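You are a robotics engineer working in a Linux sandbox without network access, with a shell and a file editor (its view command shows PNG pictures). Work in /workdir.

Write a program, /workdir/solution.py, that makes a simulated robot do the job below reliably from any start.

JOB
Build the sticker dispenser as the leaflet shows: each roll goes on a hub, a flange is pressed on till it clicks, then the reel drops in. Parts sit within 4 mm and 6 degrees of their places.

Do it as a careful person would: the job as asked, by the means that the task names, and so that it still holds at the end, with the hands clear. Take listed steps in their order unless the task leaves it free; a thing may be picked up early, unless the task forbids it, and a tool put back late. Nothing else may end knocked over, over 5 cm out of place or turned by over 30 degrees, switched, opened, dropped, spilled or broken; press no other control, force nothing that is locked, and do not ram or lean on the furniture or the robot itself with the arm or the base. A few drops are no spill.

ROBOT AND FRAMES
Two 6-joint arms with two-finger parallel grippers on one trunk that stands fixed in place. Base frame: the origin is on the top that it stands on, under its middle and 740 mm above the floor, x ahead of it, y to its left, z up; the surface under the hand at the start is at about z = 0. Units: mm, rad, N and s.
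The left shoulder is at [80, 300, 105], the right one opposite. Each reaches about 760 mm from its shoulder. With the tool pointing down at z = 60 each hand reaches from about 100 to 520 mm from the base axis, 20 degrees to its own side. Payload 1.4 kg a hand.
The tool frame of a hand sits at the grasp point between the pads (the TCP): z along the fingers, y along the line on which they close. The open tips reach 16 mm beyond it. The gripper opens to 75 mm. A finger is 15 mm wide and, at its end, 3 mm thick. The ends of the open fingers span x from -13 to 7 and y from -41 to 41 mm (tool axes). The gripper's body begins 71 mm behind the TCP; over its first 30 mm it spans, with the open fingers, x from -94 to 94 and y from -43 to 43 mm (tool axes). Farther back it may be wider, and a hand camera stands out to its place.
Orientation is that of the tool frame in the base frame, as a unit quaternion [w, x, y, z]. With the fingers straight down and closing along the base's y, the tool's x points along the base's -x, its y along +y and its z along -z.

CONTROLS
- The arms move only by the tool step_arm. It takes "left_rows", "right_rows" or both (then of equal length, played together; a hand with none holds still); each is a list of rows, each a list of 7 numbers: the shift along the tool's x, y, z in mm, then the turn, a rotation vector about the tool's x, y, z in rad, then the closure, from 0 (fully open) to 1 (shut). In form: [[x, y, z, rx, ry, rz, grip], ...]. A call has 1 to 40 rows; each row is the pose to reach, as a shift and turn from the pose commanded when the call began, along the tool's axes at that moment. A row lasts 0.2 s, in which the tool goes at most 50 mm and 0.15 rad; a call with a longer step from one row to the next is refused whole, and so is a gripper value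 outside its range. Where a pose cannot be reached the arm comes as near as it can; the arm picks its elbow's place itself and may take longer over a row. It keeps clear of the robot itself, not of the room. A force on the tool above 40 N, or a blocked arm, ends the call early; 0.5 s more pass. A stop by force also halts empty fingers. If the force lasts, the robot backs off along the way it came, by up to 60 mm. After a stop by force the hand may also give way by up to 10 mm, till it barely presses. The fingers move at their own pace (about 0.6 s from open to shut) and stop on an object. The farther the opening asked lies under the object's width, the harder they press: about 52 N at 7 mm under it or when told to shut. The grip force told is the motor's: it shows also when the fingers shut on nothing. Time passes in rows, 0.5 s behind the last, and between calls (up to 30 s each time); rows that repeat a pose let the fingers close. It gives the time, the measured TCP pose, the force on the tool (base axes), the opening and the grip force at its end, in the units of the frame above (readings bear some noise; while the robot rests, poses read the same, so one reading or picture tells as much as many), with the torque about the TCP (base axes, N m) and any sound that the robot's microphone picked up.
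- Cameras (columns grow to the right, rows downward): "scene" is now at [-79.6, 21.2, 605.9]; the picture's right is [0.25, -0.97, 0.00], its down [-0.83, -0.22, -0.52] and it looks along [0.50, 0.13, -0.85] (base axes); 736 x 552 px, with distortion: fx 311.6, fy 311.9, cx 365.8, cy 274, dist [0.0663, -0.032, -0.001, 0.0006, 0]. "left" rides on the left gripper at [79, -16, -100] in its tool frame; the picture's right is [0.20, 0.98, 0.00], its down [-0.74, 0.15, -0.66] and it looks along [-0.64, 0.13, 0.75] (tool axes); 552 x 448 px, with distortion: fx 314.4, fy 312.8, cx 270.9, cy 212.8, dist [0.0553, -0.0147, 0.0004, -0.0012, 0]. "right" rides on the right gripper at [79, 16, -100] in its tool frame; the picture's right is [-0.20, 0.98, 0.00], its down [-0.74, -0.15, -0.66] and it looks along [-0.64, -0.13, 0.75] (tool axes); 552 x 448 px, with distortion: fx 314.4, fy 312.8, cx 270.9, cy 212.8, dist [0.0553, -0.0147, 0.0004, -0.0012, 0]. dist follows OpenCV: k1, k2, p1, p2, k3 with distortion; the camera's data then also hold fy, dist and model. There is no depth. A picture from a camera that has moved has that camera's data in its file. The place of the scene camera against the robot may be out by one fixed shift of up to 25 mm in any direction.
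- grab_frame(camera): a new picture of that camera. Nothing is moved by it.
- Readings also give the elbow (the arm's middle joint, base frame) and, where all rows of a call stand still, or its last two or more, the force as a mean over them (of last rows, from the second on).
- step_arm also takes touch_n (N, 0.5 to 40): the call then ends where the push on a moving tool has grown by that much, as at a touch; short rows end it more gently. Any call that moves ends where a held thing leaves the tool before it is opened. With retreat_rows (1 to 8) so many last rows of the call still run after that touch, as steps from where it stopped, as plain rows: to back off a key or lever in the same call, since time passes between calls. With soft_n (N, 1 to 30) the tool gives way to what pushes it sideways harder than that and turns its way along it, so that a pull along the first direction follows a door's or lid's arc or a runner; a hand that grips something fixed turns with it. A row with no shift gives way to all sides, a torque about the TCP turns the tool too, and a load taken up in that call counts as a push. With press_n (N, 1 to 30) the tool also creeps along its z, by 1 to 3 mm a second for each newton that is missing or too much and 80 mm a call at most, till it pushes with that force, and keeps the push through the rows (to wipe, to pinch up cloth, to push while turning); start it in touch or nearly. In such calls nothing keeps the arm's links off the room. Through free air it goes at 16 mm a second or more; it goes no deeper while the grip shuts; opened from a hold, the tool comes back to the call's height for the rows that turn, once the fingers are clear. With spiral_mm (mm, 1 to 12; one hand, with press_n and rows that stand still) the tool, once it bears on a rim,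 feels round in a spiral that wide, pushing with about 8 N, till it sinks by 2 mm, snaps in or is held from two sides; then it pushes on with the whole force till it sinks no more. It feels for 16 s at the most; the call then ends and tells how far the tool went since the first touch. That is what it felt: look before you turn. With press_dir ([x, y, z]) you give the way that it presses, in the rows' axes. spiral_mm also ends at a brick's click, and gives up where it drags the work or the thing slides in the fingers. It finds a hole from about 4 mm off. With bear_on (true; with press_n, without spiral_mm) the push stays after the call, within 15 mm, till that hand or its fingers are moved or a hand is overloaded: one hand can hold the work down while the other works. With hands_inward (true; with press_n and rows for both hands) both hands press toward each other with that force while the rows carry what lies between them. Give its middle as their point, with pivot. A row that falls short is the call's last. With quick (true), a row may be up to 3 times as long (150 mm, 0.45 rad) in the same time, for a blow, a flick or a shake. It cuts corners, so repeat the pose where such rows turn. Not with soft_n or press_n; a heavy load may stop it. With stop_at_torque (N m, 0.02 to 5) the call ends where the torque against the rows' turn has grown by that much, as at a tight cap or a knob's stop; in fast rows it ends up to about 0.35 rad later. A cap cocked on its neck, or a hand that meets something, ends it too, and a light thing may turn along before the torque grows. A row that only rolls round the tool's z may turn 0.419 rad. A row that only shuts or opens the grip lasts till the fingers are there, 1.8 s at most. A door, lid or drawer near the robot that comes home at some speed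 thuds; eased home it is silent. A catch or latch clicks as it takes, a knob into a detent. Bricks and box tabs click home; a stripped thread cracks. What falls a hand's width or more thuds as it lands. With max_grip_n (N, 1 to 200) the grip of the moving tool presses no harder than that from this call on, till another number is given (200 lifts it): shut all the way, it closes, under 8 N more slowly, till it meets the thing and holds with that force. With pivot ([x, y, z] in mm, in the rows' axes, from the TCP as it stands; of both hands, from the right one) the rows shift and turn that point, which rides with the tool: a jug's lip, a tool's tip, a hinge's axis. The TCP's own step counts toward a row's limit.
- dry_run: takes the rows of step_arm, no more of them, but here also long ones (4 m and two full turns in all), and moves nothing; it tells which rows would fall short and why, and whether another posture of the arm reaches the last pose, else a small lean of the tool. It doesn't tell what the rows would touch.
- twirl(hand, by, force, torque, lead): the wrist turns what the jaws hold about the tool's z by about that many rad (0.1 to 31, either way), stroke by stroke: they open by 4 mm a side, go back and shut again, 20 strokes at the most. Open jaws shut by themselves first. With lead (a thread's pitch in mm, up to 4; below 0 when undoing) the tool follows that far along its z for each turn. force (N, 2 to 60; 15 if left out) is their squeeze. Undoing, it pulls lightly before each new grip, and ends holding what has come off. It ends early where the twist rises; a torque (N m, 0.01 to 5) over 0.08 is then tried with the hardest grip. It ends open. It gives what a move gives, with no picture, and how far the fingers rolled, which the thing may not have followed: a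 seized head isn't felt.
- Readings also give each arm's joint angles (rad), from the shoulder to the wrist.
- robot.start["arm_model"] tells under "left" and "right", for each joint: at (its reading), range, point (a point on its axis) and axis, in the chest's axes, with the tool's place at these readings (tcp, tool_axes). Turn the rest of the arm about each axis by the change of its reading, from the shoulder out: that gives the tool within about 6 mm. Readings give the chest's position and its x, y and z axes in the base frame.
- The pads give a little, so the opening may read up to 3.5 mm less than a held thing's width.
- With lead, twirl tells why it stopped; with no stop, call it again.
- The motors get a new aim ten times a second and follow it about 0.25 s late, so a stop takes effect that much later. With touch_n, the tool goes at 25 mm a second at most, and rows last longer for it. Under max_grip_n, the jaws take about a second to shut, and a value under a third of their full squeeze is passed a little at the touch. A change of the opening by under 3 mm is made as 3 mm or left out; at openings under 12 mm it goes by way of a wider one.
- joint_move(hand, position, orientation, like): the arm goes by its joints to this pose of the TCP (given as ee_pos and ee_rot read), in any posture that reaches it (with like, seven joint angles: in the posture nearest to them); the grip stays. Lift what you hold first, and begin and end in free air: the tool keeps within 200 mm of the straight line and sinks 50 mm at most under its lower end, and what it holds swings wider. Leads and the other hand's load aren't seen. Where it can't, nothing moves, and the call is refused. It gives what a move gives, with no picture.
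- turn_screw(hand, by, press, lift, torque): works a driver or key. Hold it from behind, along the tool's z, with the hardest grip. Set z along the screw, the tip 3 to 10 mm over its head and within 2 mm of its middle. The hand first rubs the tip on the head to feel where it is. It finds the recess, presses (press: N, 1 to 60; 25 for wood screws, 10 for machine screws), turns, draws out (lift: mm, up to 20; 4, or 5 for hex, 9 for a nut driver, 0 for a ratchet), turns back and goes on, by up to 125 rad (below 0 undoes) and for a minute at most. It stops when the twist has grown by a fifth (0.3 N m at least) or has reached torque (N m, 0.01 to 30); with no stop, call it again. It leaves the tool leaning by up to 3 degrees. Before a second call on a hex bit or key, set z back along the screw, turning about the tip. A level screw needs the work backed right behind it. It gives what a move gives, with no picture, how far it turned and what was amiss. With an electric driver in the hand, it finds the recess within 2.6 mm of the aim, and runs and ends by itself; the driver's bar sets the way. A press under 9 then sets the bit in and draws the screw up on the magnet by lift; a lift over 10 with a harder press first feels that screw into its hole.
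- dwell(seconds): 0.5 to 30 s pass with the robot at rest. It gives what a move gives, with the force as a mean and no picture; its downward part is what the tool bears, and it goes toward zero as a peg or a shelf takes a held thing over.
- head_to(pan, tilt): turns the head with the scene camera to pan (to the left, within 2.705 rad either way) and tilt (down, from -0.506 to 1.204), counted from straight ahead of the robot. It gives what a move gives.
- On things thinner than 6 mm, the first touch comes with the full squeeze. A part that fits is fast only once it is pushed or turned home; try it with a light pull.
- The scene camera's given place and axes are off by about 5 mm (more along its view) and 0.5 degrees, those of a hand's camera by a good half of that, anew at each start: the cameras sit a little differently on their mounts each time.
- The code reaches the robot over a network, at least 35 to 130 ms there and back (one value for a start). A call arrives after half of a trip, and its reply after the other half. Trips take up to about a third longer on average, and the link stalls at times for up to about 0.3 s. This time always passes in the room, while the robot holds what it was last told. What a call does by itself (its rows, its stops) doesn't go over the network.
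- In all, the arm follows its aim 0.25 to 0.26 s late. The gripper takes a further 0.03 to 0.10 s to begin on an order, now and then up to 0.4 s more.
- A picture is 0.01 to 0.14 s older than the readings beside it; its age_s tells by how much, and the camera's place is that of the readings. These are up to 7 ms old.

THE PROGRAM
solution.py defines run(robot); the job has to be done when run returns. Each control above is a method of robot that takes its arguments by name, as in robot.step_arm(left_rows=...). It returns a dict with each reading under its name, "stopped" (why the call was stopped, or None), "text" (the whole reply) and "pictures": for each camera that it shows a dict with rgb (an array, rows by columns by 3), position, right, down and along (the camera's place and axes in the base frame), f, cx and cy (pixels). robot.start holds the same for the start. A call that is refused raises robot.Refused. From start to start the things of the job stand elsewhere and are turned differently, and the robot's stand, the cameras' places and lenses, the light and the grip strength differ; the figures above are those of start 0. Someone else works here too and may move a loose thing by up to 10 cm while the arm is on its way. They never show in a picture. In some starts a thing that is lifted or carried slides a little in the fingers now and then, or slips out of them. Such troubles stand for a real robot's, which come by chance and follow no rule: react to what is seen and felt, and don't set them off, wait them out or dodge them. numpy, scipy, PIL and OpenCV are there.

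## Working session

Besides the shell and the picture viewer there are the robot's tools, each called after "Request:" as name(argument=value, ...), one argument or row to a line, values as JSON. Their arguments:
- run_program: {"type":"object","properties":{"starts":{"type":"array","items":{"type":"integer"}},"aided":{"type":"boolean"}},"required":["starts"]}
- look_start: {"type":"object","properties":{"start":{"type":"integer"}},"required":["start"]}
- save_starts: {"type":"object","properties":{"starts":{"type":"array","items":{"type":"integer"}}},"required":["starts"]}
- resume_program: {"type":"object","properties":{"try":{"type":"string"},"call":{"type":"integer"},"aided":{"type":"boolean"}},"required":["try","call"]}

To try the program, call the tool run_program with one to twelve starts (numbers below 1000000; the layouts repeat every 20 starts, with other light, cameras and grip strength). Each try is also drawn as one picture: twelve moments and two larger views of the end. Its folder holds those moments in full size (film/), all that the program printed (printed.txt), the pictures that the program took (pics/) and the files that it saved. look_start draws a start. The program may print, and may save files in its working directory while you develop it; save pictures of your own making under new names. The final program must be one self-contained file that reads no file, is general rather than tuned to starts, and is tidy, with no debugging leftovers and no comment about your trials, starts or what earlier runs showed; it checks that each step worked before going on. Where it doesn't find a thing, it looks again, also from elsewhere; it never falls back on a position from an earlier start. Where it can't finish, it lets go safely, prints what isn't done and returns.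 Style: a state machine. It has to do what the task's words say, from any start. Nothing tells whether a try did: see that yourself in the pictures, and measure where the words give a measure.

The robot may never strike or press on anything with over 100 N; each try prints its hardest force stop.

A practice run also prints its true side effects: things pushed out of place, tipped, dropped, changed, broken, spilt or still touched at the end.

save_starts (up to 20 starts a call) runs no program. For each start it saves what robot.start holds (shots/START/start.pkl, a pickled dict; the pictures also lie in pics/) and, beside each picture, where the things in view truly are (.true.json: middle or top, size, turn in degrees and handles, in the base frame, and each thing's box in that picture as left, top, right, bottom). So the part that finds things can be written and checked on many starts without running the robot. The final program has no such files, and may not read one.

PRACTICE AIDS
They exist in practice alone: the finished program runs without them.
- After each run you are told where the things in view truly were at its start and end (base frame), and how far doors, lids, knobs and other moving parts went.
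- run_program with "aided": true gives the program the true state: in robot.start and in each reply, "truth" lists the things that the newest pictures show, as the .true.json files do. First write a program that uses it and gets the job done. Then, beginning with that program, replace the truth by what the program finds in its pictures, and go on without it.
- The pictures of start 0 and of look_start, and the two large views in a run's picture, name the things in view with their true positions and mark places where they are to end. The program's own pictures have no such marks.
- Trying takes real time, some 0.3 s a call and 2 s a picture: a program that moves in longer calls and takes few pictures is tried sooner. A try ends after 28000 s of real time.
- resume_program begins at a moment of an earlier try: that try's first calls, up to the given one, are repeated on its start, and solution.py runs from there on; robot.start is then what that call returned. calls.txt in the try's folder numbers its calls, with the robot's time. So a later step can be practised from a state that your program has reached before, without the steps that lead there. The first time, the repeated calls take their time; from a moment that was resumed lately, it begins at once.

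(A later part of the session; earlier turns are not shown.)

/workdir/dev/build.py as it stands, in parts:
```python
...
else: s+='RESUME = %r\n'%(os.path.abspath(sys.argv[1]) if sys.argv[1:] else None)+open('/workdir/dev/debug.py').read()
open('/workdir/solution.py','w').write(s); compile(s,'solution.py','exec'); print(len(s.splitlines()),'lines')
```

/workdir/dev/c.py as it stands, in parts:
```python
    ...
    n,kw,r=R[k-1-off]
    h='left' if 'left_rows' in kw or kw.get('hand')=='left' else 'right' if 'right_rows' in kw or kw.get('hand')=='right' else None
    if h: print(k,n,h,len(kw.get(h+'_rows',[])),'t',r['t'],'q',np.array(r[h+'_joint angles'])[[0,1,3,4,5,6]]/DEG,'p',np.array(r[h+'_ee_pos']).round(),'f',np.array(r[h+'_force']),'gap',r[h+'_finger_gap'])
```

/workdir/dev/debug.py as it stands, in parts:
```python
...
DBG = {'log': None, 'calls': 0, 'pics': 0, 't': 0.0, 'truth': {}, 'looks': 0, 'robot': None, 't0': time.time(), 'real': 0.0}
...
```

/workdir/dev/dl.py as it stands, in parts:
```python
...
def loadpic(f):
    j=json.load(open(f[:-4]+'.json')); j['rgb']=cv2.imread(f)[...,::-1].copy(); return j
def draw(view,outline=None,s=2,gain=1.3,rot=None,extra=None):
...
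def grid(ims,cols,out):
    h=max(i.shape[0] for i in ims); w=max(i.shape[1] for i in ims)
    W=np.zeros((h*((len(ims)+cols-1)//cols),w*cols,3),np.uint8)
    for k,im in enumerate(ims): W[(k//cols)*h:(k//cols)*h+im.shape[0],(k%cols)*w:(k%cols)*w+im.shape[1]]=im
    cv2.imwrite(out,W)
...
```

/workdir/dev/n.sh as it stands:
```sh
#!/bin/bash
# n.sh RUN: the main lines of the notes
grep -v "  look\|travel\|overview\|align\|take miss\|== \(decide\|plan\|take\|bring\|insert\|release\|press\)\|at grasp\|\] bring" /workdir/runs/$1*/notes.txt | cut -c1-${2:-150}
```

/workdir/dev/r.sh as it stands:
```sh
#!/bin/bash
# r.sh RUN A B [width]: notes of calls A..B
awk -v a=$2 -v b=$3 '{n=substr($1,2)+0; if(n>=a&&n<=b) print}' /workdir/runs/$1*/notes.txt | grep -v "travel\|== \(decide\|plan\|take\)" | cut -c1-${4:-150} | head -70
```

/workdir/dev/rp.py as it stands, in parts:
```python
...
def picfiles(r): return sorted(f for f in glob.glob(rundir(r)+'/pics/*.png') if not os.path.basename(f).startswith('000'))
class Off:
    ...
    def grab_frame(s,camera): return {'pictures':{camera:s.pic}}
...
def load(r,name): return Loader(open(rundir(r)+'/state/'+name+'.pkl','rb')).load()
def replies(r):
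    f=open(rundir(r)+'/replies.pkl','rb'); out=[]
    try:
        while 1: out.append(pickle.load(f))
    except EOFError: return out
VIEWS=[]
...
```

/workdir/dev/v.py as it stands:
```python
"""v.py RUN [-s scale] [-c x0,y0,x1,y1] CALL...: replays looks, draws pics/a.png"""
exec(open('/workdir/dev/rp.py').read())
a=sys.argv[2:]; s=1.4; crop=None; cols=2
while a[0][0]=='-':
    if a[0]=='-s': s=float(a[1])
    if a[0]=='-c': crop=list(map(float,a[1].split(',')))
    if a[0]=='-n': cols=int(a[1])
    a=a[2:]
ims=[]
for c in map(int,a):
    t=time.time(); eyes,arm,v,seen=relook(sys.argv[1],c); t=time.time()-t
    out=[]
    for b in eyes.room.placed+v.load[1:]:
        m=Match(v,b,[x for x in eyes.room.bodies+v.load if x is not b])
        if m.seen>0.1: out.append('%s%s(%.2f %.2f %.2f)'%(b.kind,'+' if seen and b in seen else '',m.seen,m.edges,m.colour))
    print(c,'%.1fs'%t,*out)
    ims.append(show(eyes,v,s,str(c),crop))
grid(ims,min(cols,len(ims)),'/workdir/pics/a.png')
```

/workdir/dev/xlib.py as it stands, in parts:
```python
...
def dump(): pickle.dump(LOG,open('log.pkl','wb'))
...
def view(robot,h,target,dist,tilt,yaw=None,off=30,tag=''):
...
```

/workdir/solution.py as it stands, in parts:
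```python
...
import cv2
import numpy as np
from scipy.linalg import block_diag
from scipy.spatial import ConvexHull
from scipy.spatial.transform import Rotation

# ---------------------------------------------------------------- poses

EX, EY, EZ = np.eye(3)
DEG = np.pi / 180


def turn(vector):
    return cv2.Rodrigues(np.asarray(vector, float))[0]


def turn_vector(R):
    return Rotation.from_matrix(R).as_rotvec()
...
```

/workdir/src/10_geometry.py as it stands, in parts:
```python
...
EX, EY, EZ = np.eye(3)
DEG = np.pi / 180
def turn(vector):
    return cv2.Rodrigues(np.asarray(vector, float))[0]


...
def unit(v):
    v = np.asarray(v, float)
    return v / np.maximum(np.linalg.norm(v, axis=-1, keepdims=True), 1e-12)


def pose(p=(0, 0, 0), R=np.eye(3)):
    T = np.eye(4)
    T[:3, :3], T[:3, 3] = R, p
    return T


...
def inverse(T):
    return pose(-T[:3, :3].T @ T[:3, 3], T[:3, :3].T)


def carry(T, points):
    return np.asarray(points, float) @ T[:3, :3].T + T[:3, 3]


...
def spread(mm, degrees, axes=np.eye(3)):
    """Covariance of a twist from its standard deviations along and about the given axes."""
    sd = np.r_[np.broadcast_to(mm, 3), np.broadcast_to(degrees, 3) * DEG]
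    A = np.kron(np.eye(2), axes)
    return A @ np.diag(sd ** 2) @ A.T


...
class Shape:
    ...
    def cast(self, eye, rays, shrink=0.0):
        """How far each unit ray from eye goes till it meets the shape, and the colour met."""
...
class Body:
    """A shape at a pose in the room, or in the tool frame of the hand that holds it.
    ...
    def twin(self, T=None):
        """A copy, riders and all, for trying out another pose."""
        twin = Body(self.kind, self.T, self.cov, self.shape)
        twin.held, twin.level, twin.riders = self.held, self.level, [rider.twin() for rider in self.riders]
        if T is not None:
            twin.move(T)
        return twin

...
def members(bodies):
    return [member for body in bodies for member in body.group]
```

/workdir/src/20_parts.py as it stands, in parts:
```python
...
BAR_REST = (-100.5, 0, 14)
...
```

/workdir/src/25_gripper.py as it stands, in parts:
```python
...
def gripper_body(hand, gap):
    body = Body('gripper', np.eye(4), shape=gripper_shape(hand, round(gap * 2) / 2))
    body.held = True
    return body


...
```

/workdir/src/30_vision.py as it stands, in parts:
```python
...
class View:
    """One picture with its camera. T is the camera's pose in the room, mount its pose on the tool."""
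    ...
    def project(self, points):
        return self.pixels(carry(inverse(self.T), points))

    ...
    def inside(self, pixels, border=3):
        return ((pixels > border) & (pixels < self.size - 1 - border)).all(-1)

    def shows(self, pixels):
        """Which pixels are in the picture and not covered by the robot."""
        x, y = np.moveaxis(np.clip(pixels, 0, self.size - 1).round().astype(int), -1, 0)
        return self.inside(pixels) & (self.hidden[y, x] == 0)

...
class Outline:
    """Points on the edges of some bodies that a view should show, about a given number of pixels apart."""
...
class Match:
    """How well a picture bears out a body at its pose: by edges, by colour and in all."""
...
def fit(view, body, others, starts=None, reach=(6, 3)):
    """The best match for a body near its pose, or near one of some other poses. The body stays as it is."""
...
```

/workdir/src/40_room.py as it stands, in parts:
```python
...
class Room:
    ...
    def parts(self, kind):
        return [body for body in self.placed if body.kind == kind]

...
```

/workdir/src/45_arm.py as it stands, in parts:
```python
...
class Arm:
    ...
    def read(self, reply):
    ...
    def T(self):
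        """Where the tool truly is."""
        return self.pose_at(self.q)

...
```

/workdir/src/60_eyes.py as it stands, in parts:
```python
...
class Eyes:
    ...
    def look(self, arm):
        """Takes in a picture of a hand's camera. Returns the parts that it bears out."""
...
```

View /workdir/pics/a.png

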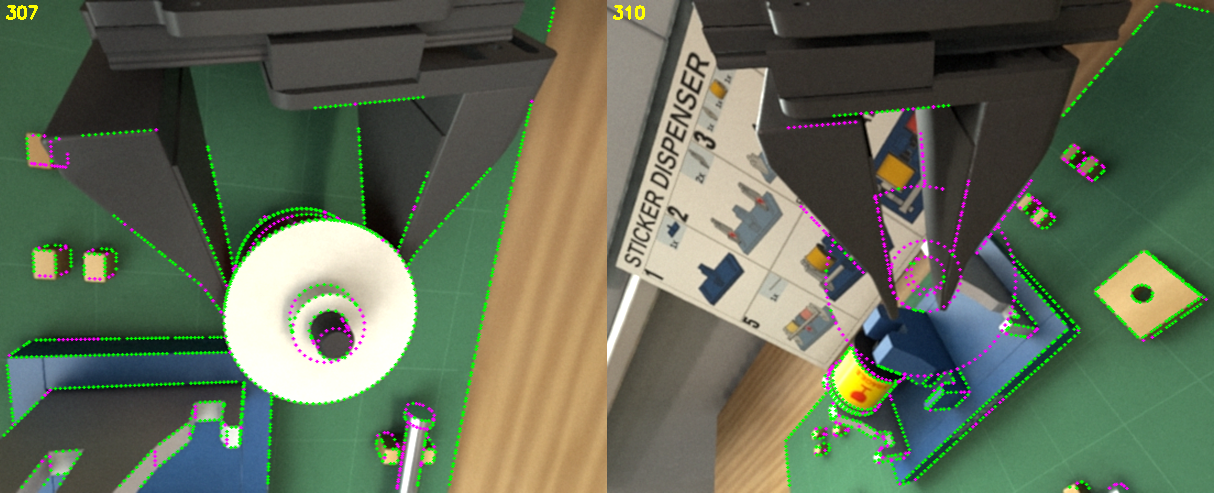

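```bash
cd /workdir && dev/n.sh 013_start1/ 150 2>/dev/null | head -0; dev/n.sh 013_start13 150 | grep -v "\] press\|\] gap" | head -75
```

```text
[0 0s] == survey base? cheek? cheek? bar? yellow? red? hub? hub? flange? flange? (0/0)
[17 42s] PLAN cheek 1 | cheek [ 436.8 -474.1   48.5] right lean -24 cost 5.8 to [ 371.7 -186.9   15.1] base
[37 70s] entered 0 7.13 of 14.0 [ 0.2 -0.3  0.1]
[38 72s] seated 0.03 [1.9 0.6 2.9]
[41 75s] left cheek True (1.1, 1.0) true [-87.    0.   45.5] err [-0.3 -1.   0.4]
[42 75s] PLAN cheek 2 | cheek [436.7 -73.3  48.6] left lean -36 cost 8.2 to [266.7 -33.8   9. ] board
[60 106s] entered 0 0.36 of 0.0 [ 0.  -1.2  2. ]
[63 110s] left cheek True (1.4, 0.2) true [-241.  -105.    39.5] err [ 0.1  1.3 -0.4]
[64 110s] PLAN cheek 2 | cheek [265.6 -33.   48.9] right lean -12 cost 3.96 to [ 372.  -361.1   15.1] base
[82 142s] entered 0 6.4 of 14.0 [ 2.2 -0.3  1.4]
[83 144s] seated 0.85 [1.7 0.1 4.2]
[86 148s] left cheek True (0.6, 0.9) true [87.  -0.  45.5] err [-0.3  0.1 -0.5]
[87 148s] workplaces [36.5 52.7 41.9 24.2]
[87 148s] PLAN the hub for the yellow roll | hub [376.5 -61.8  53. ] right lean -12 cost 3.85 to [331.7 -88.8  11. ] board
[104 171s] entered 0 2.72 of 10 [-1.   0.1  1.4]
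[105 172s] seated 0.59 [ 0.1 -0.1  2.5]
[108 175s] left hub True (1.1, 0.5) true [-185.   -40.    45.5] err [-0.2  0.1 -1.5]
[109 175s] PLAN the yellow roll | yellow [ 423.1 -632.8   25.1] right lean -24 cost 5.03 to [331.4 -89.1  34. ] hub
[112 182s] PLAN the yellow roll | yellow [ 423.4 -628.1   27.9] right lean -24 cost 4.78 to [331.4 -89.1  34. ] hub
[129 206s] entered 0 59.07 of 66.0 [-0.6  0.8  0.5]
[130 211s] seated -0.92 [-0.1  0.3  2.5]
[133 214s] left yellow True (0.4, 2.4) true [-185.   -40.    44.5] err [-0.3  0.8 -1.4]
[134 214s] PLAN the flange on the yellow roll | flange [273.2  56.6  15.1] right lean -18 cost 7.82 to [331.3 -89.2  77.3] hub
[151 235s] entered 0 15.2 of 22.0 [1.5 0.6 0.7]
[152 237s] seated 1.16 [1.8 0.5 6.4]
[157 244s] REPLY step_arm None heard: snap
[161 252s] left flange True (0.4, 0.6) true [-185.   -40.    73.5] err [-0.1 -0.  -1.4]
[162 252s] PLAN the yellow reel | hub [331.7 -88.8  55.4] left lean 48 cost 7.56 to [ 389.7 -270.8   73.8] base
[195 303s] entered 0 12.69 of 24 [  7.9 -12.8   1.5]
[196 306s] seated -1.95 [ 2.8 -5.2  0.5]
[199 309s] left hub True (0.5, 0.3) true [-47.   18.   64.5] err [-0.3 -0.4 -0.6]
[200 309s] workplaces [28.2 27.4]
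[200 309s] PLAN the hub for the red roll | hub [ 376.7 -437.8   52.9] right lean -12 cost 3.86 to [331.7 -88.8  11. ] board
[218 342s] entered 0 10.29 of 10 [2.6 0.5 2.2]
[223 347s] entered 1 2.08 of 10 [1.3 0.7 0.6]
[224 348s] seated 0.64 [ 0.2 -0.6  1.6]
[227 351s] left hub True (1.1, 0.5) true [-185.   -40.    45.5] err [-0.2  0.8 -1.6]
[228 351s] PLAN the red roll | red [437.8 122.2  18.2] left lean -24 cost 5.51 to [330.9 -89.3  33.7] hub
[249 383s] entered 0 57.4 of 66.0 [ 6.7 -8.4  2.1]
[250 388s] seated -0.26 [0.2 0.5 0. ]
[253 392s] left red True (2.6, 2.0) true [-186.   -41.    44.5] err [ 1.2  0.6 -1.5]
[254 392s] PLAN the flange on the red roll | flange [ 251.4 -458.8   15. ] right lean -18 cost 7.9 to [331.6 -88.9  76.7] hub
[273 422s] entered 0 22.94 of 22.0 [3.4 2.6 6.4]
[280 429s] entered 1 21.14 of 22.0 [ 1.5 -0.1  4.8]
[286 435s] entered 2 14.65 of 22.0 [1.1 1.4 0.1]
[287 437s] seated 2.4 [2.2 2.2 5. ]
[290 442s] REPLY step_arm None heard: snap
[294 448s] left flange False (8.3, 0.2) true [-185.   -39.    73.5] err [-0.2  0.9 -1.8]
[298 453s] PLAN the hub for the red roll | flange [332.  -88.6  83.5] right lean -18 cost 9.83 to [ 151.6 -558.7    0. ] board
[313 488s] REPLY step_arm stopped in row 22 (right hand): the arm was blocked; the commanded pose is now the measured one right hand out of reach, app
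[315 493s] REPLY step_arm stopped in row 18 (right hand): the arm was blocked; the commanded pose is now the measured one right hand out of reach, app
[317 497s] REPLY step_arm None right hand out of reach, approached as far as the arm can: row 17 (row 17: the arm would meet the robot's body; short b
[318 498s] REPLY step_arm None right hand out of reach, approached as far as the arm can: row 1 (row 1: the arm would meet the robot's body; short by 
[319 499s] REPLY step_arm None right hand out of reach, approached as far as the arm can: row 1 (row 1: the arm would meet the robot's body; short by 
[321 500s] REPLY step_arm None right hand out of reach, approached as far as the arm can: row 1 (row 1: the arm would meet the robot's body; short by 
[322 500s] REPLY step_arm None right hand out of reach, approached as far as the arm can: row 1 (row 1: the arm would meet the robot's body; short by 
[323 501s] REPLY step_arm None right hand out of reach, approached as far as the arm can: row 1 (row 1: the arm would meet the robot's body; short by 
[325 503s] REPLY step_arm None right hand out of reach, approached as far as the arm can: row 3 (row 3: the arm would meet the robot's body; short by 
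[326 503s] REFUSED step_arm row 1 steps farther than a row can; nothing moved
[326 503s] TROUBLE row 1 steps farther than a row can; nothing moved
[326 503s] == recover (579/669)
[330 510s] REPLY step_arm stopped in row 9 (right hand): the force on the tool passed its limit at 40 N (the readings are from after the stop); the co
[330 510s] TROUBLE the right arm was stopped: stopped in row 9 (right hand): the force on the tool passed its limit at 40 N (the readings are from aft
[330 510s] == recover (592/683)
[360 583s] entered 0 44.07 of 0.0 [-1.9  1.9 28. ]
[364 604s] TROUBLE the flange has slipped in the fingers
[364 604s] == recover (731/824)
[367 611s] == set_aside (739/833)
[373 623s] REPLY step_arm stopped in row 10 (right hand): the force on the tool passed its limit at 40 N (the readings are from after the stop); the c
[379 634s] REPLY step_arm stopped in row 11 (right hand): the force on the tool passed its limit at 40 N (the readings are from after the stop); the c
[382 640s] REPLY step_arm stopped in row 10 (right hand): the force on the tool passed its limit at 40 N (the readings are from after the stop); the c
[386 651s] entered 0 44.91 of 0.0 [-5.   0.9 35. ]
[389 662s] REPLY step_arm stopped in row 13 (right hand): the force on the tool passed its limit at 40 N (the readings are from after the stop); the c
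[393 673s] REPLY step_arm stopped in row 15 (right hand): the force on the tool passed its limit at 41 N (the readings are from after the stop); the c
[397 685s] REPLY step_arm stopped in row 17 (right hand): the force on the tool passed its limit at 42 N (the readings are from after the stop); the c
```

```bash
cd /workdir && dev/r.sh 013_start13 290 298 170; python3 dev/v.py 013_start13 -s 1.5 -c 0.15,0.25,0.85,1 294 297 | cut -c1-200; cp pics/a.png pics/b.png; sed -i 's#/workdir/runs/$1\*/notes.txt#$(ls -d /workdir/runs/$1* | head -1)/notes.txt#' dev/n.sh dev/r.sh; dev/n.sh 013_start1 150 | grep -v "\] press\|\] gap\|entered 0\|seated" | sed -n '/PLAN the bar/,$p' | head -30
```

```text
[290 442s] REPLY step_arm None heard: snap
[290 442s] press 21 None 1.31 [-0.5  0.6 19.6] [0.8 0.8 1.2] [ 0.2 -0.1 -0.1]
[291 445s] == release (487/569)
[294 448s]   look 106 r [-0.4  0.4  0. ] [-0.  -0.1  0.1] bhf hub[ 4.3  3.3 -4.3] flange[-2.1  2.   1.2]
[294 448s] left flange False (8.3, 0.2) true [-185.   -39.    73.5] err [-0.2  0.9 -1.8]
[295 448s]   overview 107
[297 453s]   look 108 r [ 0.5 -1.   0.5] [-0.2 -0.2 -0.1] bBhf hub[ 1.4 -1.4 -3. ] flange*[ 0.3  0.6 -0.2]
[298 453s]   overview 109
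[298 453s] PLAN the hub for the red roll | flange [332.  -88.6  83.5] right lean -18 cost 9.83 to [ 151.6 -558.7    0. ] board
294 0.6s base+(0.16 0.65 0.86) hub+(0.45 0.60 0.75) flange+(0.96 0.69 0.97)
297 0.9s base+(0.59 0.69 0.90) bar+(0.42 0.48 0.84) hub+(0.40 0.60 0.75) flange+(0.98 0.77 0.96)
[278 420s] PLAN the bar | bar [259.7 123.7  22.8] left lean 60 cost 9.39 to [411.2  96.6  48.3] base
[286 433s] REPLY step_arm stopped in row 4 (left hand): the held thing left the tool; the commanded pose is now the measured one stopped in row 4 (lef
[286 433s] TROUBLE the bar has slipped in the fingers
[286 433s] == recover (461/563)
[296 450s] PLAN the bar | bar [261.1 125.6  22.9] left lean 60 cost 9.63 to [411.1  95.7  48.3] base
[316 477s] left bar False (5.6, 1.9) true [ -2.5 -30.   39.5] err [-1.4  0.1 -5.5]
[414 575s] END real 599/772
```

View /workdir/pics/b.png

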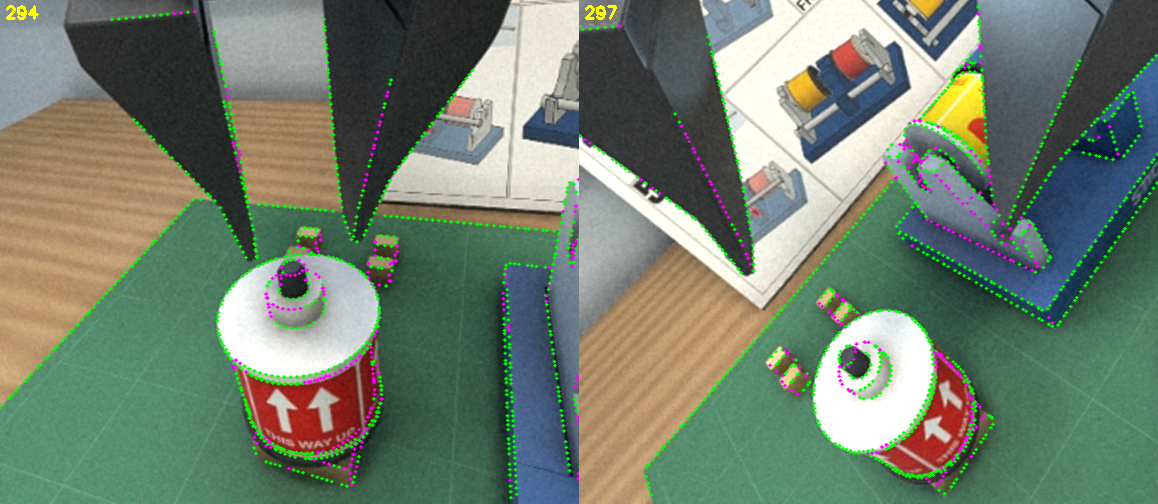

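```bash
cd /workdir && dev/n.sh 013_start10 190 | sed -n '/PLAN the bar/,$p' | head -12; grep "checked" runs/013_start{2,15}/notes.txt | cut -c1-420; dev/r.sh 013_start10 350 368 130 | grep look; dev/r.sh 013_start1 283 330 130 | grep -v "align\|==\|miss" | head -32
```

```text
[276 419s] PLAN the bar | bar [192.7  81.5  22.1] left lean 75 cost 6.16 to [331.8  55.   48.3] base
[283 432s] gap 10.7 11 58.9
[297 450s] entered 0 5.8 of 16 [0.4 0.3 0.4]
[298 452s] seated -1.59 [ 1.5 -0.5  1.7]
[301 456s] left bar False (6.4, 2.2) true [  5.4 -29.9  44.5] err [11.2 -1.5  7.2]
[305 460s] PLAN the bar | bar [340.4  55.   52.7] left lean 75 cost 6.43 to [332.3  55.5  48.2] base
[310 470s] gap 10.7 11 59.3
[324 484s] entered 0 7.85 of 16 [-0.1  0.8  1.3]
[325 486s] seated 0.25 [ 0.9 -0.8  0.7]
[328 490s] left bar True (1.9, 1.7) true [  4.4 -29.8  44.5] err [ 6.3 -0.1  4.8]
[329 490s] == check (544/641)
[331 494s] checked ('hub', True, array([1. , 0.5]), 'true [-47.2  17.9  64.5] err [-1.2  0.3 -0.1]') ('hub', True, array([0.8, 0.5]), 'true [47.6 18.3 64.5] err [ 0.   0.7 -0.4]') ('bar', Fa
runs/013_start2/notes.txt:[378 574s] checked ('hub', True, array([0.4, 0.4]), 'true [-47.   18.   64.5] err [ 0.2  0.  -0.3]') ('hub', True, array([2. , 0.3]), 'true [47.  18.  64.5] err [-0.4 -1.1  1.3]') ('bar', True, array([1.4, 0.2]), 'true [  1.  -29.   39.5] err [-0.4  0.7  0. ]')
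runs/013_start15/notes.txt:[315 483s] checked ('hub', True, array([0.5, 1.1]), 'true [-48.1  17.5  64.5] err [-0.9 -0.6 -0.5]') ('hub', True, array([1.1, 0.2]), 'true [46.  17.6 64.5] err [-0.1  0.4 -0. ]') ('bar', False, array([0.8, 0.3]), 'true [ -0.6 -30.   39.5] err [0.2 0.2 0.2]')
[351 517s]   look 136 l [ 0.  -0.2  0.1] [-0.  -0.1  0. ] Bb bar[1.8 0.3 4.9]
[353 519s]   look 137 l [-0.3 -0.4 -0.1] [ 0.  -0.1 -0. ] Bb bar[-0.2  0.4  4.7]
[355 521s]   look 138 l [-0.1  0.7 -0.5] [0.1 0.1 0. ] Bb bar[6.6 1.1 3.9]
[358 523s]   look 139 l [-0.4 -0.9 -0.2] [-0.  -0.  -0.1] Bb bar[ 0.5  0.3 -0.5]
[360 527s]   look 140 l [0.6 0.8 0.3] [-0.   0.   0.3] Bb
[364 532s]   look 141 l [-0.3 -0.4 -0.2] [ 0.  -0.  -0.1] bB bar[-2.  -0.7  1.6]
[283 429s] gap 10.8 11 51.0
[285 430s]   look 102 l [-0.3 -0.1 -0.8] [ 0.5 -0.  -0. ] Bb bar[-2.5 -1.5 -5.6]
[286 433s] REPLY step_arm stopped in row 4 (left hand): the held thing left the tool; the commanded pose is now the measured one s
[286 433s] TROUBLE the bar has slipped in the fingers
[292 444s]   overview 103 NEW bar[261. 124.  23.]
[293 444s]   overview 104
[295 450s]   look 105 l [-0.4 -0.3 -0.8] [ 0.6 -0.1 -0. ] bB bar*[-0.3  1.1 -0. ]
[296 450s]   overview 106
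[296 450s] PLAN the bar | bar [261.1 125.6  22.9] left lean 60 cost 9.63 to [411.1  95.7  48.3] base
[298 454s]   look 107 l [ 0.4 -0.4  0.3] [ 0.5 -0.2  0. ] bB
[300 457s] at grasp [ 1.  -0.4  0.5]
[301 458s] gap 10.8 11 51.1
[303 460s]   look 108 l [ 0.2  0.7 -0.8] [ 0.4 -0.1  0.2] b
[305 464s]   look 109 l [ 0.6 -1.7 -0.7] [ 0.3 -0.3 -0.1] Bb bar[-0.  -0.2 -0.8]
[305 464s] bring [-0.  -0.2 -0.5] [ 0.3  0.  -0. ]
[307 467s]   look 110 l [1.1 1.2 0.1] [ 0.1 -0.3  0.1] b
[310 469s]   look 111 l [ 0.4 -0.1 -1. ] [0.1 0.  0.1] b
[312 472s]   look 112 l [-0.1 -0.3  0.2] [ 0.2 -0.  -0. ] Bb bar[-0.6 -0.1 -1.5]
[312 472s] entered 0 10.09 of 16 [ 5.5 -0.9  1.1]
[313 474s] seated 5.11 [-1.6  0.5  3.8]
[316 477s]   look 113 l [ 1.1 -0.8 -0.1] [ 0.1 -0.4 -0. ] bB base[0.2 0.9 0. ] bar[0.2 0.1 5.5]
[316 477s] left bar False (5.6, 1.9) true [ -2.5 -30.   39.5] err [-1.4  0.1 -5.5]
[317 477s]   overview 114
[319 484s]   look 115 l [-0.6  0.3 -0.8] [ 0.5  0.2 -0.1] b
[320 484s]   overview 116
[322 487s]   look 117 l [-0.6 -0.8 -0.3] [-0.   0.1 -0.1] b
[323 487s]   overview 118
[325 489s]   look 119 l [ 0.3  0.6 -0.4] [0.2 0.  0.1] b
[326 489s]   overview 120
[328 492s]   look 121 l [0.2 0.2 0.4] [ 0.  -0.1  0.1] b
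[329 492s]   overview 122
```

```bash
cd /workdir && python3 dev/v.py 013_start10 -s 1.05 -n 3 285 297 301 328 331 364 | cut -c1-200; cp pics/a.png pics/b.png;  python3 dev/v.py 013_start1 -s 1.05 -n 3 285 316 319 | cut -c1-200
```

```text
285 0.6s base+(0.60 0.68 0.84) bar+(0.78 0.46 0.65)
297 0.6s base+(0.73 0.70 0.84) bar+(0.79 0.53 0.91)
301 0.6s base+(0.70 0.69 0.83) bar+(0.89 0.48 0.94)
328 0.6s base+(0.62 0.68 0.84) bar+(0.92 0.45 0.94)
331 1.7s base+(0.31 0.64 0.90) hub+(0.81 0.67 0.70) hub+(0.94 0.63 0.77) bar(0.47 0.25 0.82)
364 0.5s base+(0.64 0.67 0.87) bar+(0.89 0.46 0.92)
285 0.5s base+(0.56 0.59 0.87) bar+(0.92 0.47 0.51)
316 0.5s base+(0.64 0.60 0.94) bar+(0.96 0.51 0.68)
319 0.8s base+(0.39 0.67 0.83) bar(0.71 0.11 0.79)
```

View /workdir/pics/b.png

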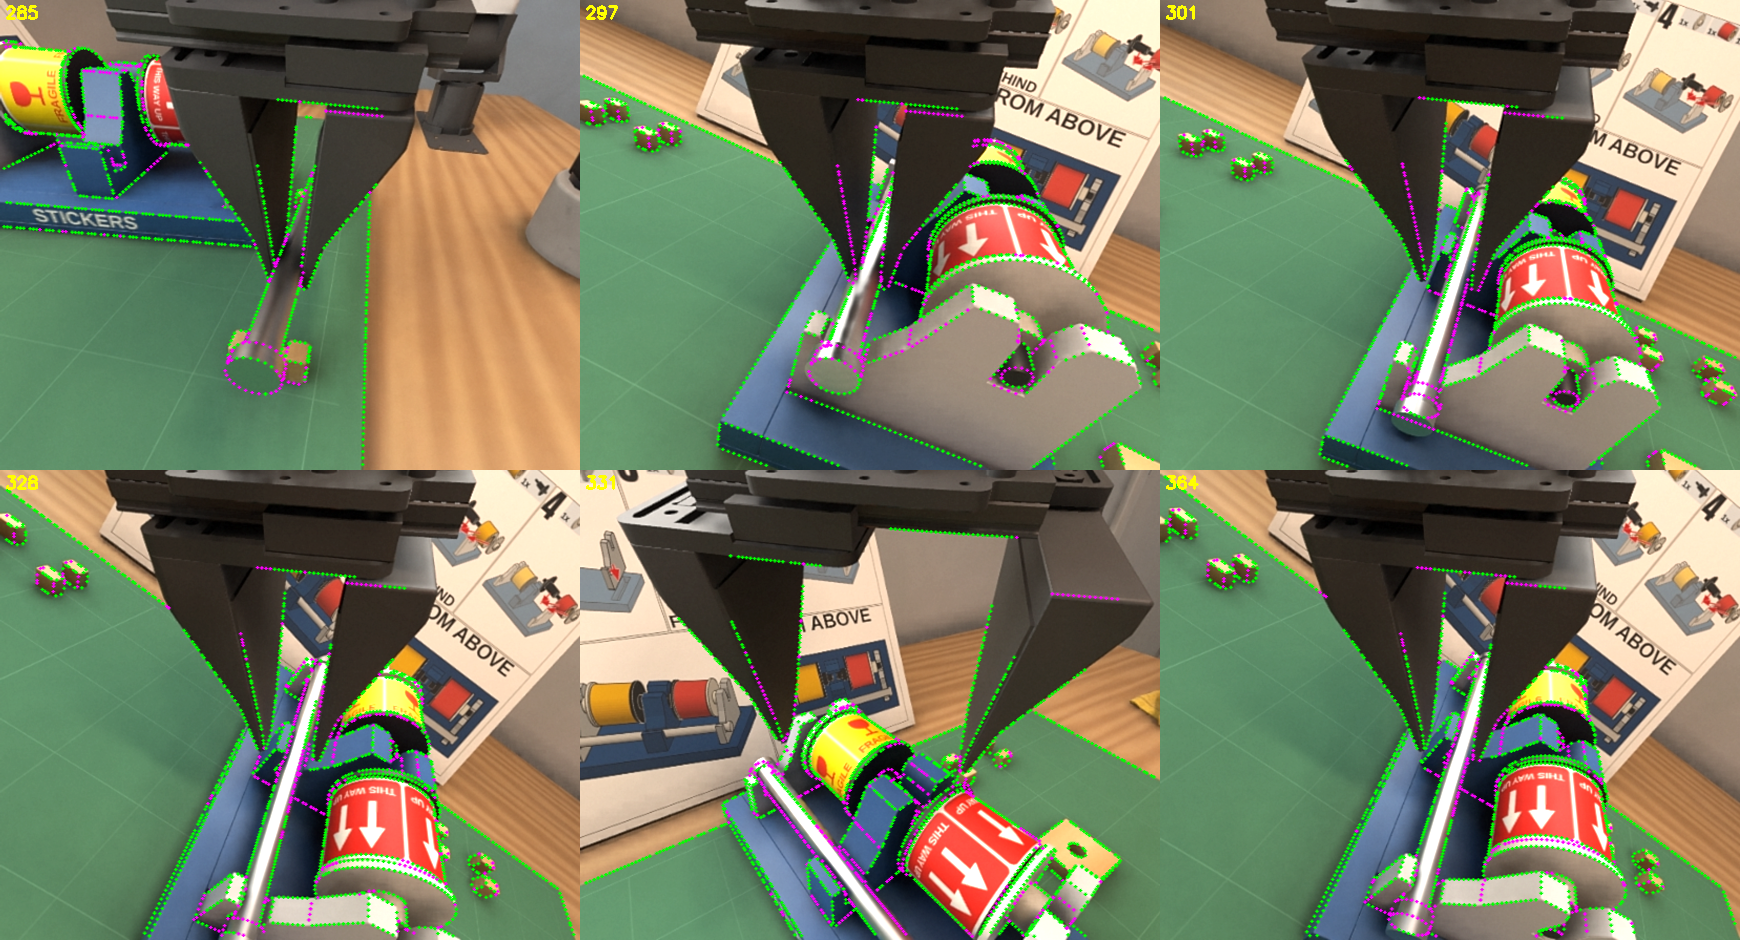

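View /workdir/pics/a.png

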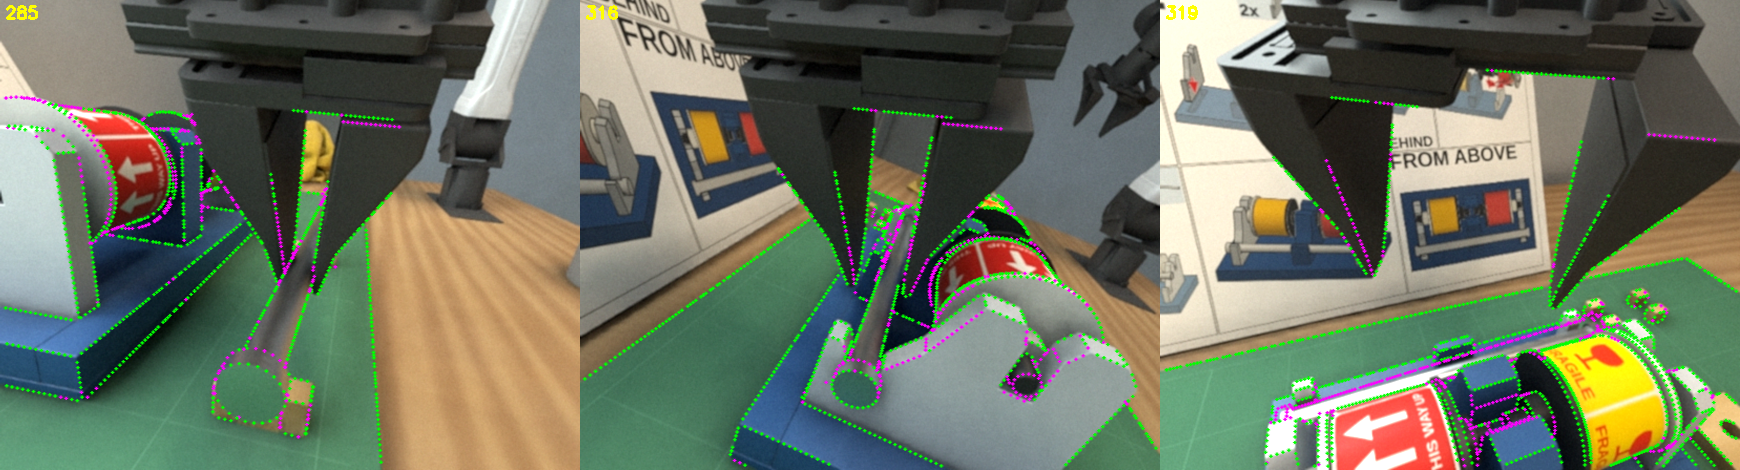

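```bash
cd /workdir && cat > dev/b1.py <<'E'
exec(open('/workdir/dev/rp.py').read())
out=[]
for run in ['013_start1','013_start2','013_start10','013_start15','013_start18','013_start13']:
    d='/workdir/runs/'+run; pf=picfiles(d); n=0
    for f in sorted(glob.glob(d+'/state/look*.pkl')):
        c=int(f[-8:-4])
        if c>270: break
        eyes,arm,k=load(d,'look%04d'%c)
        bar=eyes.room.parts('bar')
        if not bar: continue
        bar=bar[0]; T=eyes.room.board.T@pose(BAR_REST,turn(EX*np.pi/2))
        cam=arm.T@arm.mount; v=View.__new__(View); 
        e=carry(inverse(cam),carry(T,[(0,0,-100),(0,0,100)]))
        if not ((abs(e[:,0]/e[:,2])<0.85)&(abs(e[:,1]/e[:,2])<0.68)&(e[:,2]>0)&(e[:,2]<380)).any(): continue
        DBG['robot'].pic=loadpic(pf[k-1]); eyes.look(arm); view=VIEWS[0]
        out.append((run,c,k,view.T,view.mount,view.hidden,[(b.kind,b.T) for b in members(eyes.room.placed) if b.kind!='bar'],eyes.room.board.T,arm.name,arm.gap,[(b.kind,b.T) for b in members(view.load[1:])]))
        n+=1
    print(run,n,flush=True)
pickle.dump(out,open('/workdir/dev/barviews.pkl','wb'))
E
time python3 dev/b1.py; cat dev/common.py | head -40
```

```text
013_start1 30
013_start2 20
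013_start10 37
013_start15 25
013_start18 25
013_start13 19
exec(open('/workdir/dev/dl.py').read())
def q2R(q): return Rotation.from_quat([q[1],q[2],q[3],q[0]]).as_matrix()
KIND={'reel hub':'hub','reel flange':'flange','red sticker roll':'red','yellow sticker roll':'yellow','side cheek':'cheek','peel bar':'bar','dispenser base':'base','green work board':'board'}
def from_truth(truth):
    B=[]
    for t in truth:
        k=KIND.get(t['name']); c=np.array(t['centre']); T=None
        if k=='board': T=pose((c[0],c[1],9))
        elif k=='base': T=yawed((c[0],c[1],9),t['yaw']*DEG)
        elif k=='cheek': T=yawed((c[0],c[1],9),np.pi)
        elif k=='bar': T=pose(c,turn(EX*np.pi/2))
        elif k and t.get('tilt')==0: T=pose((c[0],c[1],t['foot_top_z'][0]))
        if T is not None: B.append(Body(k,T))
    return B
def set_gripper(v,h,gap,M):
    v.mount=M; g=gripper_body(h,gap)
    for hl in g.shape.hulls: v.hide(carry(inverse(M),hl[2]))
    return g
real	1m36.919s
user	2m4.941s
sys	0m1.811s
```

```bash
cd /workdir && cat > dev/b2.py <<'E'
exec(open('/workdir/dev/rp.py').read())
D=pickle.load(open('/workdir/dev/barviews.pkl','rb'))
def get(e):
    run,c,k,T,M,hid,bodies,BT,name,gap,load=e
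    v=View(loadpic(picfiles('/workdir/runs/'+run)[k-1])); v.T,v.mount,v.hidden=T,M,hid
    v.load=[gripper_body(name,gap)]
    for kk,TT in load: b=Body(kk,TT); b.held=True; v.load.append(b)
    others=[Body('board',BT)]+[Body(a,b) for a,b in bodies]+v.load
    return v,Body('bar',BT@pose(BAR_REST,turn(EX*np.pi/2))),others
if __name__=='__main__':
  crops=[];rows=[]
  for e in D:
    v,bar,others=get(e)
    m=Match(v,bar,others)
    if m.seen<0.3: continue
    ray=unit(bar.centre-v.centre)
    for s in (-1,1):
        p=carry(bar.T,(0,0,s*97)); px=v.project(p); dist=np.linalg.norm(p-v.centre)
        if v.inside(px,25) and v.shows(px) and dist<260 and v.cast(unit(carry(inverse(v.T),p))[None],others)[0][0]>dist-10:
            h=int(20*314/dist); im=draw(v,Outline(v,[bar],others,spacing=5),s=4,extra=None)
            H,W=im.shape[:2]; cx,cy=W-1-px[0]*4,H-1-px[1]*4
            crops.append((dist,cv2.resize(cv2.getRectSubPix(im,(8*h,8*h),(float(cx),float(cy))),(200,200))))
    t=bar.twin(); t.cov=spread((0.3,6,0.2),0.2); f=fit(v,t,others)
    rows.append((m.seen,np.linalg.norm(bar.centre-v.centre),np.arccos(abs(ray@bar.axis))/DEG,m.edges,m.colour,(f.body.centre-bar.centre)@bar.axis,np.sqrt(f.cov[1,1])))
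  rows=np.array(rows); np.set_printoptions(precision=2); print(len(rows)); print(rows[np.argsort(rows[:,2])][::3])
  crops.sort(key=lambda c:c[0]); grid([c[1] for c in crops[::max(1,len(crops)//24)]][:24],8,'/workdir/pics/a.png')
E
python3 dev/b2.py
```

```text
85
[[  0.5  297.11  25.97   0.29   0.52   0.44   0.61]
 [  0.92 400.15  31.     0.34   0.65  -0.46   0.84]
 [  0.88 386.87  32.99   0.35   0.68  -0.1    0.87]
 [  0.92 370.33  33.12   0.32   0.87   0.17   0.8 ]
 [  0.54 351.51  34.18   0.51   0.7   -1.22   0.86]
 [  1.   428.5   34.34   0.57   0.82  -1.04   1.29]
 [  0.89 393.25  34.89   0.29   0.73   0.78   0.93]
 [  0.55 265.21  35.51   0.32   0.81   1.05   1.9 ]
 [  1.   319.73  35.83   0.18   0.79   0.18   0.46]
 [  0.4  418.01  36.08   0.47   0.71  -0.68   1.42]
 [  0.81 388.3   36.4    0.2    0.7    0.81   0.66]
 [  1.   351.31  36.71   0.21   0.85  -0.26   0.54]
 [  0.48 320.41  36.96   0.27   0.71  -0.13   0.54]
 [  0.42 248.11  37.37   0.3    0.79   0.95   1.57]
 [  0.42 248.7   37.42   0.31   0.79   1.36   1.55]
 [  0.51 333.18  37.71   0.17   0.79   0.08   0.46]
 [  1.   341.97  38.09   0.28   0.79  -0.2    0.49]
 [  0.62 307.5   38.21   0.21   0.79   0.02   0.41]
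 [  0.41 333.58  38.63   0.22   0.71  -0.27   1.72]
 [  0.63 310.42  39.09   0.13   0.82   0.19   0.45]
 [  0.6  324.7   39.2    0.07   0.88  -0.72   0.9 ]
 [  0.72 319.96  39.91   0.11   0.83   0.16   0.46]
 [  0.66 305.36  40.87   0.19   0.73  -0.17   0.51]
 [  0.94 237.21  41.61   0.22   0.81   0.2    0.3 ]
 [  0.78 325.75  42.27   0.12   0.85  -0.07   0.42]
 [  0.95 244.88  43.14   0.21   0.82   0.23   0.3 ]
 [  0.95 246.44  43.39   0.23   0.82   0.23   0.31]
 [  0.54 365.31  46.71   0.63   0.56   0.28   0.6 ]
 [  0.38 258.44  66.64   0.23   0.85  -0.94   5.99]]
```

View /workdir/pics/a.png

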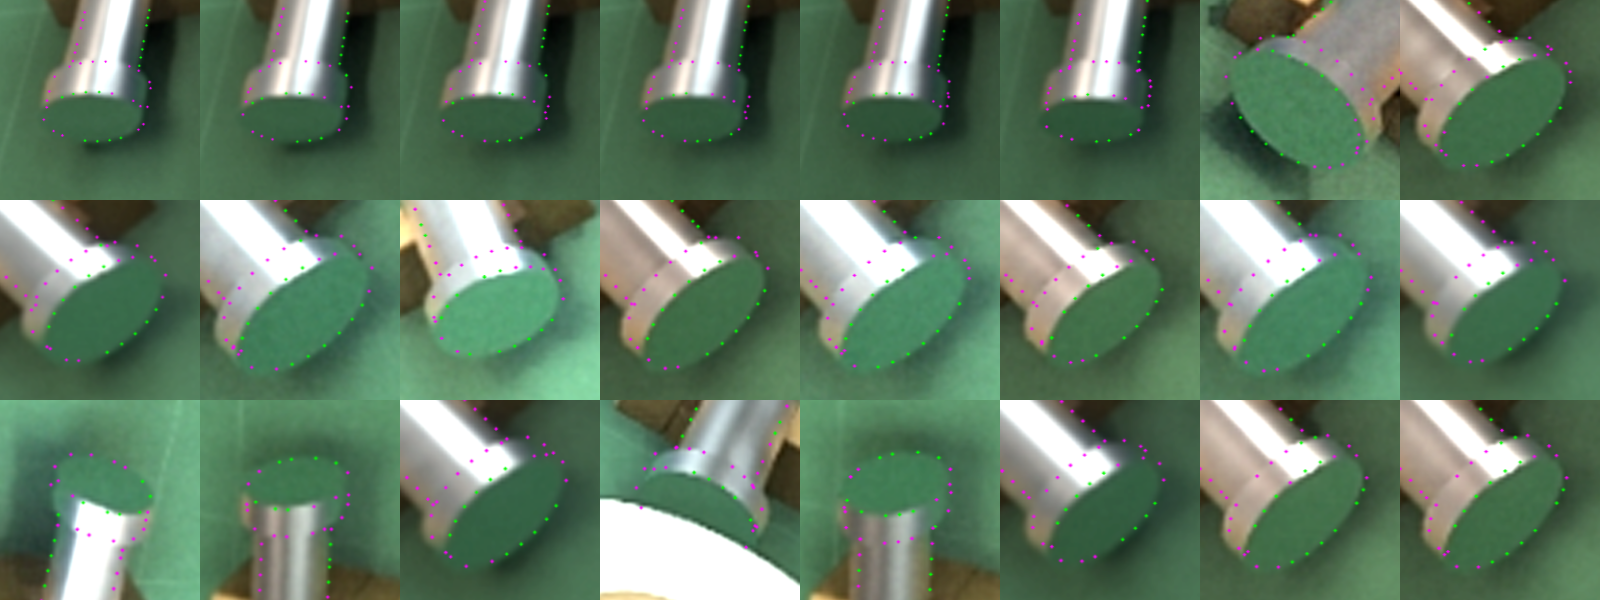

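```bash
cd /workdir && python3 - <<'E'
exec(open('/workdir/dev/rp.py').read())
R=replies('013_start18'); rows=R[307][1]['right_rows']
open('/workdir/solution.py','w').write('''
import numpy as np
from scipy.spatial.transform import Rotation as Ro
ROWS=%r
def T(r):
    M=np.eye(4); M[:3,:3]=Ro.from_rotvec(r[3:6]).as_matrix(); M[:3,3]=r[:3]; return M
def run(robot):
    last=np.eye(4)
    for a,b in ((0,8),(8,12),(12,14),(14,16),(16,18),(18,22),(22,30)):
        Ts=[np.linalg.inv(last)@T(r) for r in ROWS[a:b]]; last=T(ROWS[b-1])
        r=robot.step_arm(right_rows=[[*t[:3,3].tolist(),*Ro.from_matrix(t[:3,:3]).as_rotvec().tolist(),1.0] for t in Ts])
        print(b,r['t'],r['right_force'],r['right_finger_gap'],r['right_grip_force'],r['stopped'],'heard' in r['text'])
        p=robot.grab_frame(camera='right')
        print([(t['name'],t['centre']) for t in p['truth'] if 'red' in t['name']])
        if r['stopped']: break
'''%rows)
E
```

```text
(no output)
```

Request:
resume_program(
  try="013_start18",
  call=307,
  aided=true,
)

```text
start 18: the program ran to its end; ended at 509 s after 14 calls; force stops 0; side effects: sticker roll is still touched; picture: runs/014_start18/film.png
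truly, at the start (base frame, mm): dispenser base middle [398.0, 5.0, 52.0], turned -87.0 degrees; side cheek middle [440.0, 230.0, 49.0], turned 180.0 degrees; reel hub middle [385.0, 233.0, 53.0], turned -177.0 degrees; yellow sticker roll middle [468.0, -267.0, 30.0], turned -17.0 degrees; side cheek middle [440.0, -170.0, 49.0], turned 180.0 degrees; reel hub middle [376.0, -184.0, 53.0], turned 53.0 degrees; red sticker roll middle [462.0, 417.0, 21.0], turned 94.0 degrees; peel bar middle [254.0, 30.0, 23.0], turned -90.0 degrees; reel flange middle [234.0, 252.0, 15.0], turned 14.0 degrees; reel flange middle [194.0, -225.0, 11.0], turned 47.0 degrees; yellow t-shirt middle [329.0, -528.0, 32.0], its own corners (two of the hem, then the upper outer ends) [[325.0, -449.0, 1.0], [333.0, -521.0, 1.0], [231.0, -577.0, 1.0], [406.0, -473.0, 1.0]], the middle of its top edge [307.0, -612.0, 5.0], 20% lying open; green work board middle [355.0, 30.0, 12.0], turned -90.0 degrees; duster middle [282.0, 595.0, 20.0], its own corners [[341.0, 618.0, 1.0], [401.0, 563.0, 24.0], [206.0, 548.0, 1.0], [282.0, 695.0, 1.0]], 23% lying open; sticker dispenser leaflet middle [628.0, 19.0, 133.0], turned -89.0 degrees
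truly, at the end (base frame, mm): dispenser base middle [398.0, 5.0, 52.0], turned -87.0 degrees; side cheek middle [393.0, 92.0, 55.0], turned -87.0 degrees; reel hub middle [413.0, 53.0, 74.0], turned 3.0 degrees; yellow sticker roll middle [413.0, 52.0, 73.0], turned -177.0 degrees; side cheek middle [402.0, -82.0, 55.0], turned -87.0 degrees; reel hub middle [380.0, -87.0, 173.0], turned 154.0 degrees; red sticker roll middle [379.0, -87.0, 174.0], turned 156.0 degrees; peel bar middle [254.0, 30.0, 23.0], turned -90.0 degrees; reel flange middle [411.0, 81.0, 74.0], turned -177.0 degrees; reel flange middle [368.0, -112.0, 171.0], turned 152.0 degrees; green work board middle [355.0, 30.0, 12.0], turned -90.0 degrees; duster middle [282.0, 595.0, 20.0], its own corners [[341.0, 618.0, 1.0], [401.0, 563.0, 24.0], [206.0, 548.0, 1.0], [282.0, 695.0, 1.0]], 23% lying open; sticker dispenser leaflet middle [628.0, 19.0, 133.0], turned -89.0 degrees
8 499.8 [-0.9, -0.3, -0.8] 53.2 22.8 None False
[('red sticker roll', [324.0, -149.0, 180.0])]
12 501.4 [0.1, -0.7, -1.1] 53.2 22.3 None False
[('red sticker roll', [325.0, -139.0, 178.0])]
14 502.6 [-1.8, -0.1, -1.0] 53.2 22.7 None False
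[('red sticker roll', [327.0, -135.0, 177.0])]
16 503.8 [3.0, -0.9, 1.2] 53.2 22.3 None False
[('red sticker roll', [331.0, -130.0, 175.0])]
18 505.0 [-6.1, -0.4, -4.1] 53.2 22.2 None False
[('red sticker roll', [335.0, -126.0, 172.0])]
22 506.6 [1.8, -1.2, -0.1] 53.2 22.5 None False
[('red sticker roll', [348.0, -117.0, 170.0])]
30 509.0 [-1.4, -0.6, -3.1] 53.2 21.8 None False
[('red sticker roll', [379.0, -87.0, 174.0])]
```

```bash
cd /workdir && python3 - <<'E'
s=open('solution.py').read()
s=s.replace("((0,8),(8,12),(12,14),(14,16),(16,18),(18,22),(22,30))","((0,39),)")
open('solution.py','w').write(s)
E
```

```text
(no output)
```

Request:
resume_program(
  try="013_start18",
  call=307,
  aided=true,
)

```text
start 18: the program ran to its end; ended at 506 s after 2 calls; force stops 0; side effects: sticker roll is still touched; picture: runs/015_start18/film.png
truly, at the start (base frame, mm): dispenser base middle [398.0, 5.0, 52.0], turned -87.0 degrees; side cheek middle [440.0, 230.0, 49.0], turned 180.0 degrees; reel hub middle [385.0, 233.0, 53.0], turned -177.0 degrees; yellow sticker roll middle [468.0, -267.0, 30.0], turned -17.0 degrees; side cheek middle [440.0, -170.0, 49.0], turned 180.0 degrees; reel hub middle [376.0, -184.0, 53.0], turned 53.0 degrees; red sticker roll middle [462.0, 417.0, 21.0], turned 94.0 degrees; peel bar middle [254.0, 30.0, 23.0], turned -90.0 degrees; reel flange middle [234.0, 252.0, 15.0], turned 14.0 degrees; reel flange middle [194.0, -225.0, 11.0], turned 47.0 degrees; yellow t-shirt middle [329.0, -528.0, 32.0], its own corners (two of the hem, then the upper outer ends) [[325.0, -449.0, 1.0], [333.0, -521.0, 1.0], [231.0, -577.0, 1.0], [406.0, -473.0, 1.0]], the middle of its top edge [307.0, -612.0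, 5.0], 20% lying open; green work board middle [355.0, 30.0, 12.0], turned -90.0 degrees; duster middle [282.0, 595.0, 20.0], its own corners [[341.0, 618.0, 1.0], [401.0, 563.0, 24.0], [206.0, 548.0, 1.0], [282.0, 695.0, 1.0]], 23% lying open; sticker dispenser leaflet middle [628.0, 19.0, 133.0], turned -89.0 degrees
truly, at the end (base frame, mm): dispenser base middle [398.0, 5.0, 52.0], turned -87.0 degrees; side cheek middle [393.0, 92.0, 55.0], turned -87.0 degrees; reel hub middle [413.0, 53.0, 74.0], turned 3.0 degrees; yellow sticker roll middle [413.0, 52.0, 73.0], turned -177.0 degrees; side cheek middle [402.0, -82.0, 55.0], turned -87.0 degrees; reel hub middle [415.0, -42.0, 139.0], turned -178.0 degrees; red sticker roll middle [415.0, -43.0, 140.0], turned -177.0 degrees; peel bar middle [254.0, 30.0, 23.0], turned -90.0 degrees; reel flange middle [411.0, 81.0, 74.0], turned -177.0 degrees; reel flange middle [416.0, -70.0, 138.0], turned 179.0 degrees; green work board middle [355.0, 30.0, 12.0], turned -90.0 degrees; sticker dispenser leaflet middle [628.0, 19.0, 133.0], turned -89.0 degrees; duster middle [282.0, 595.0, 20.0], its own corners [[341.0, 618.0, 1.0], [401.0, 563.0, 24.0], [206.0, 548.0, 1.0], [282.0, 695.0, 1.0]], 23% lying open
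39 506.0 [-4.9, -2.1, -3.0] 53.2 22.8 None False
[('red sticker roll', [415.0, -43.0, 140.0])]
```

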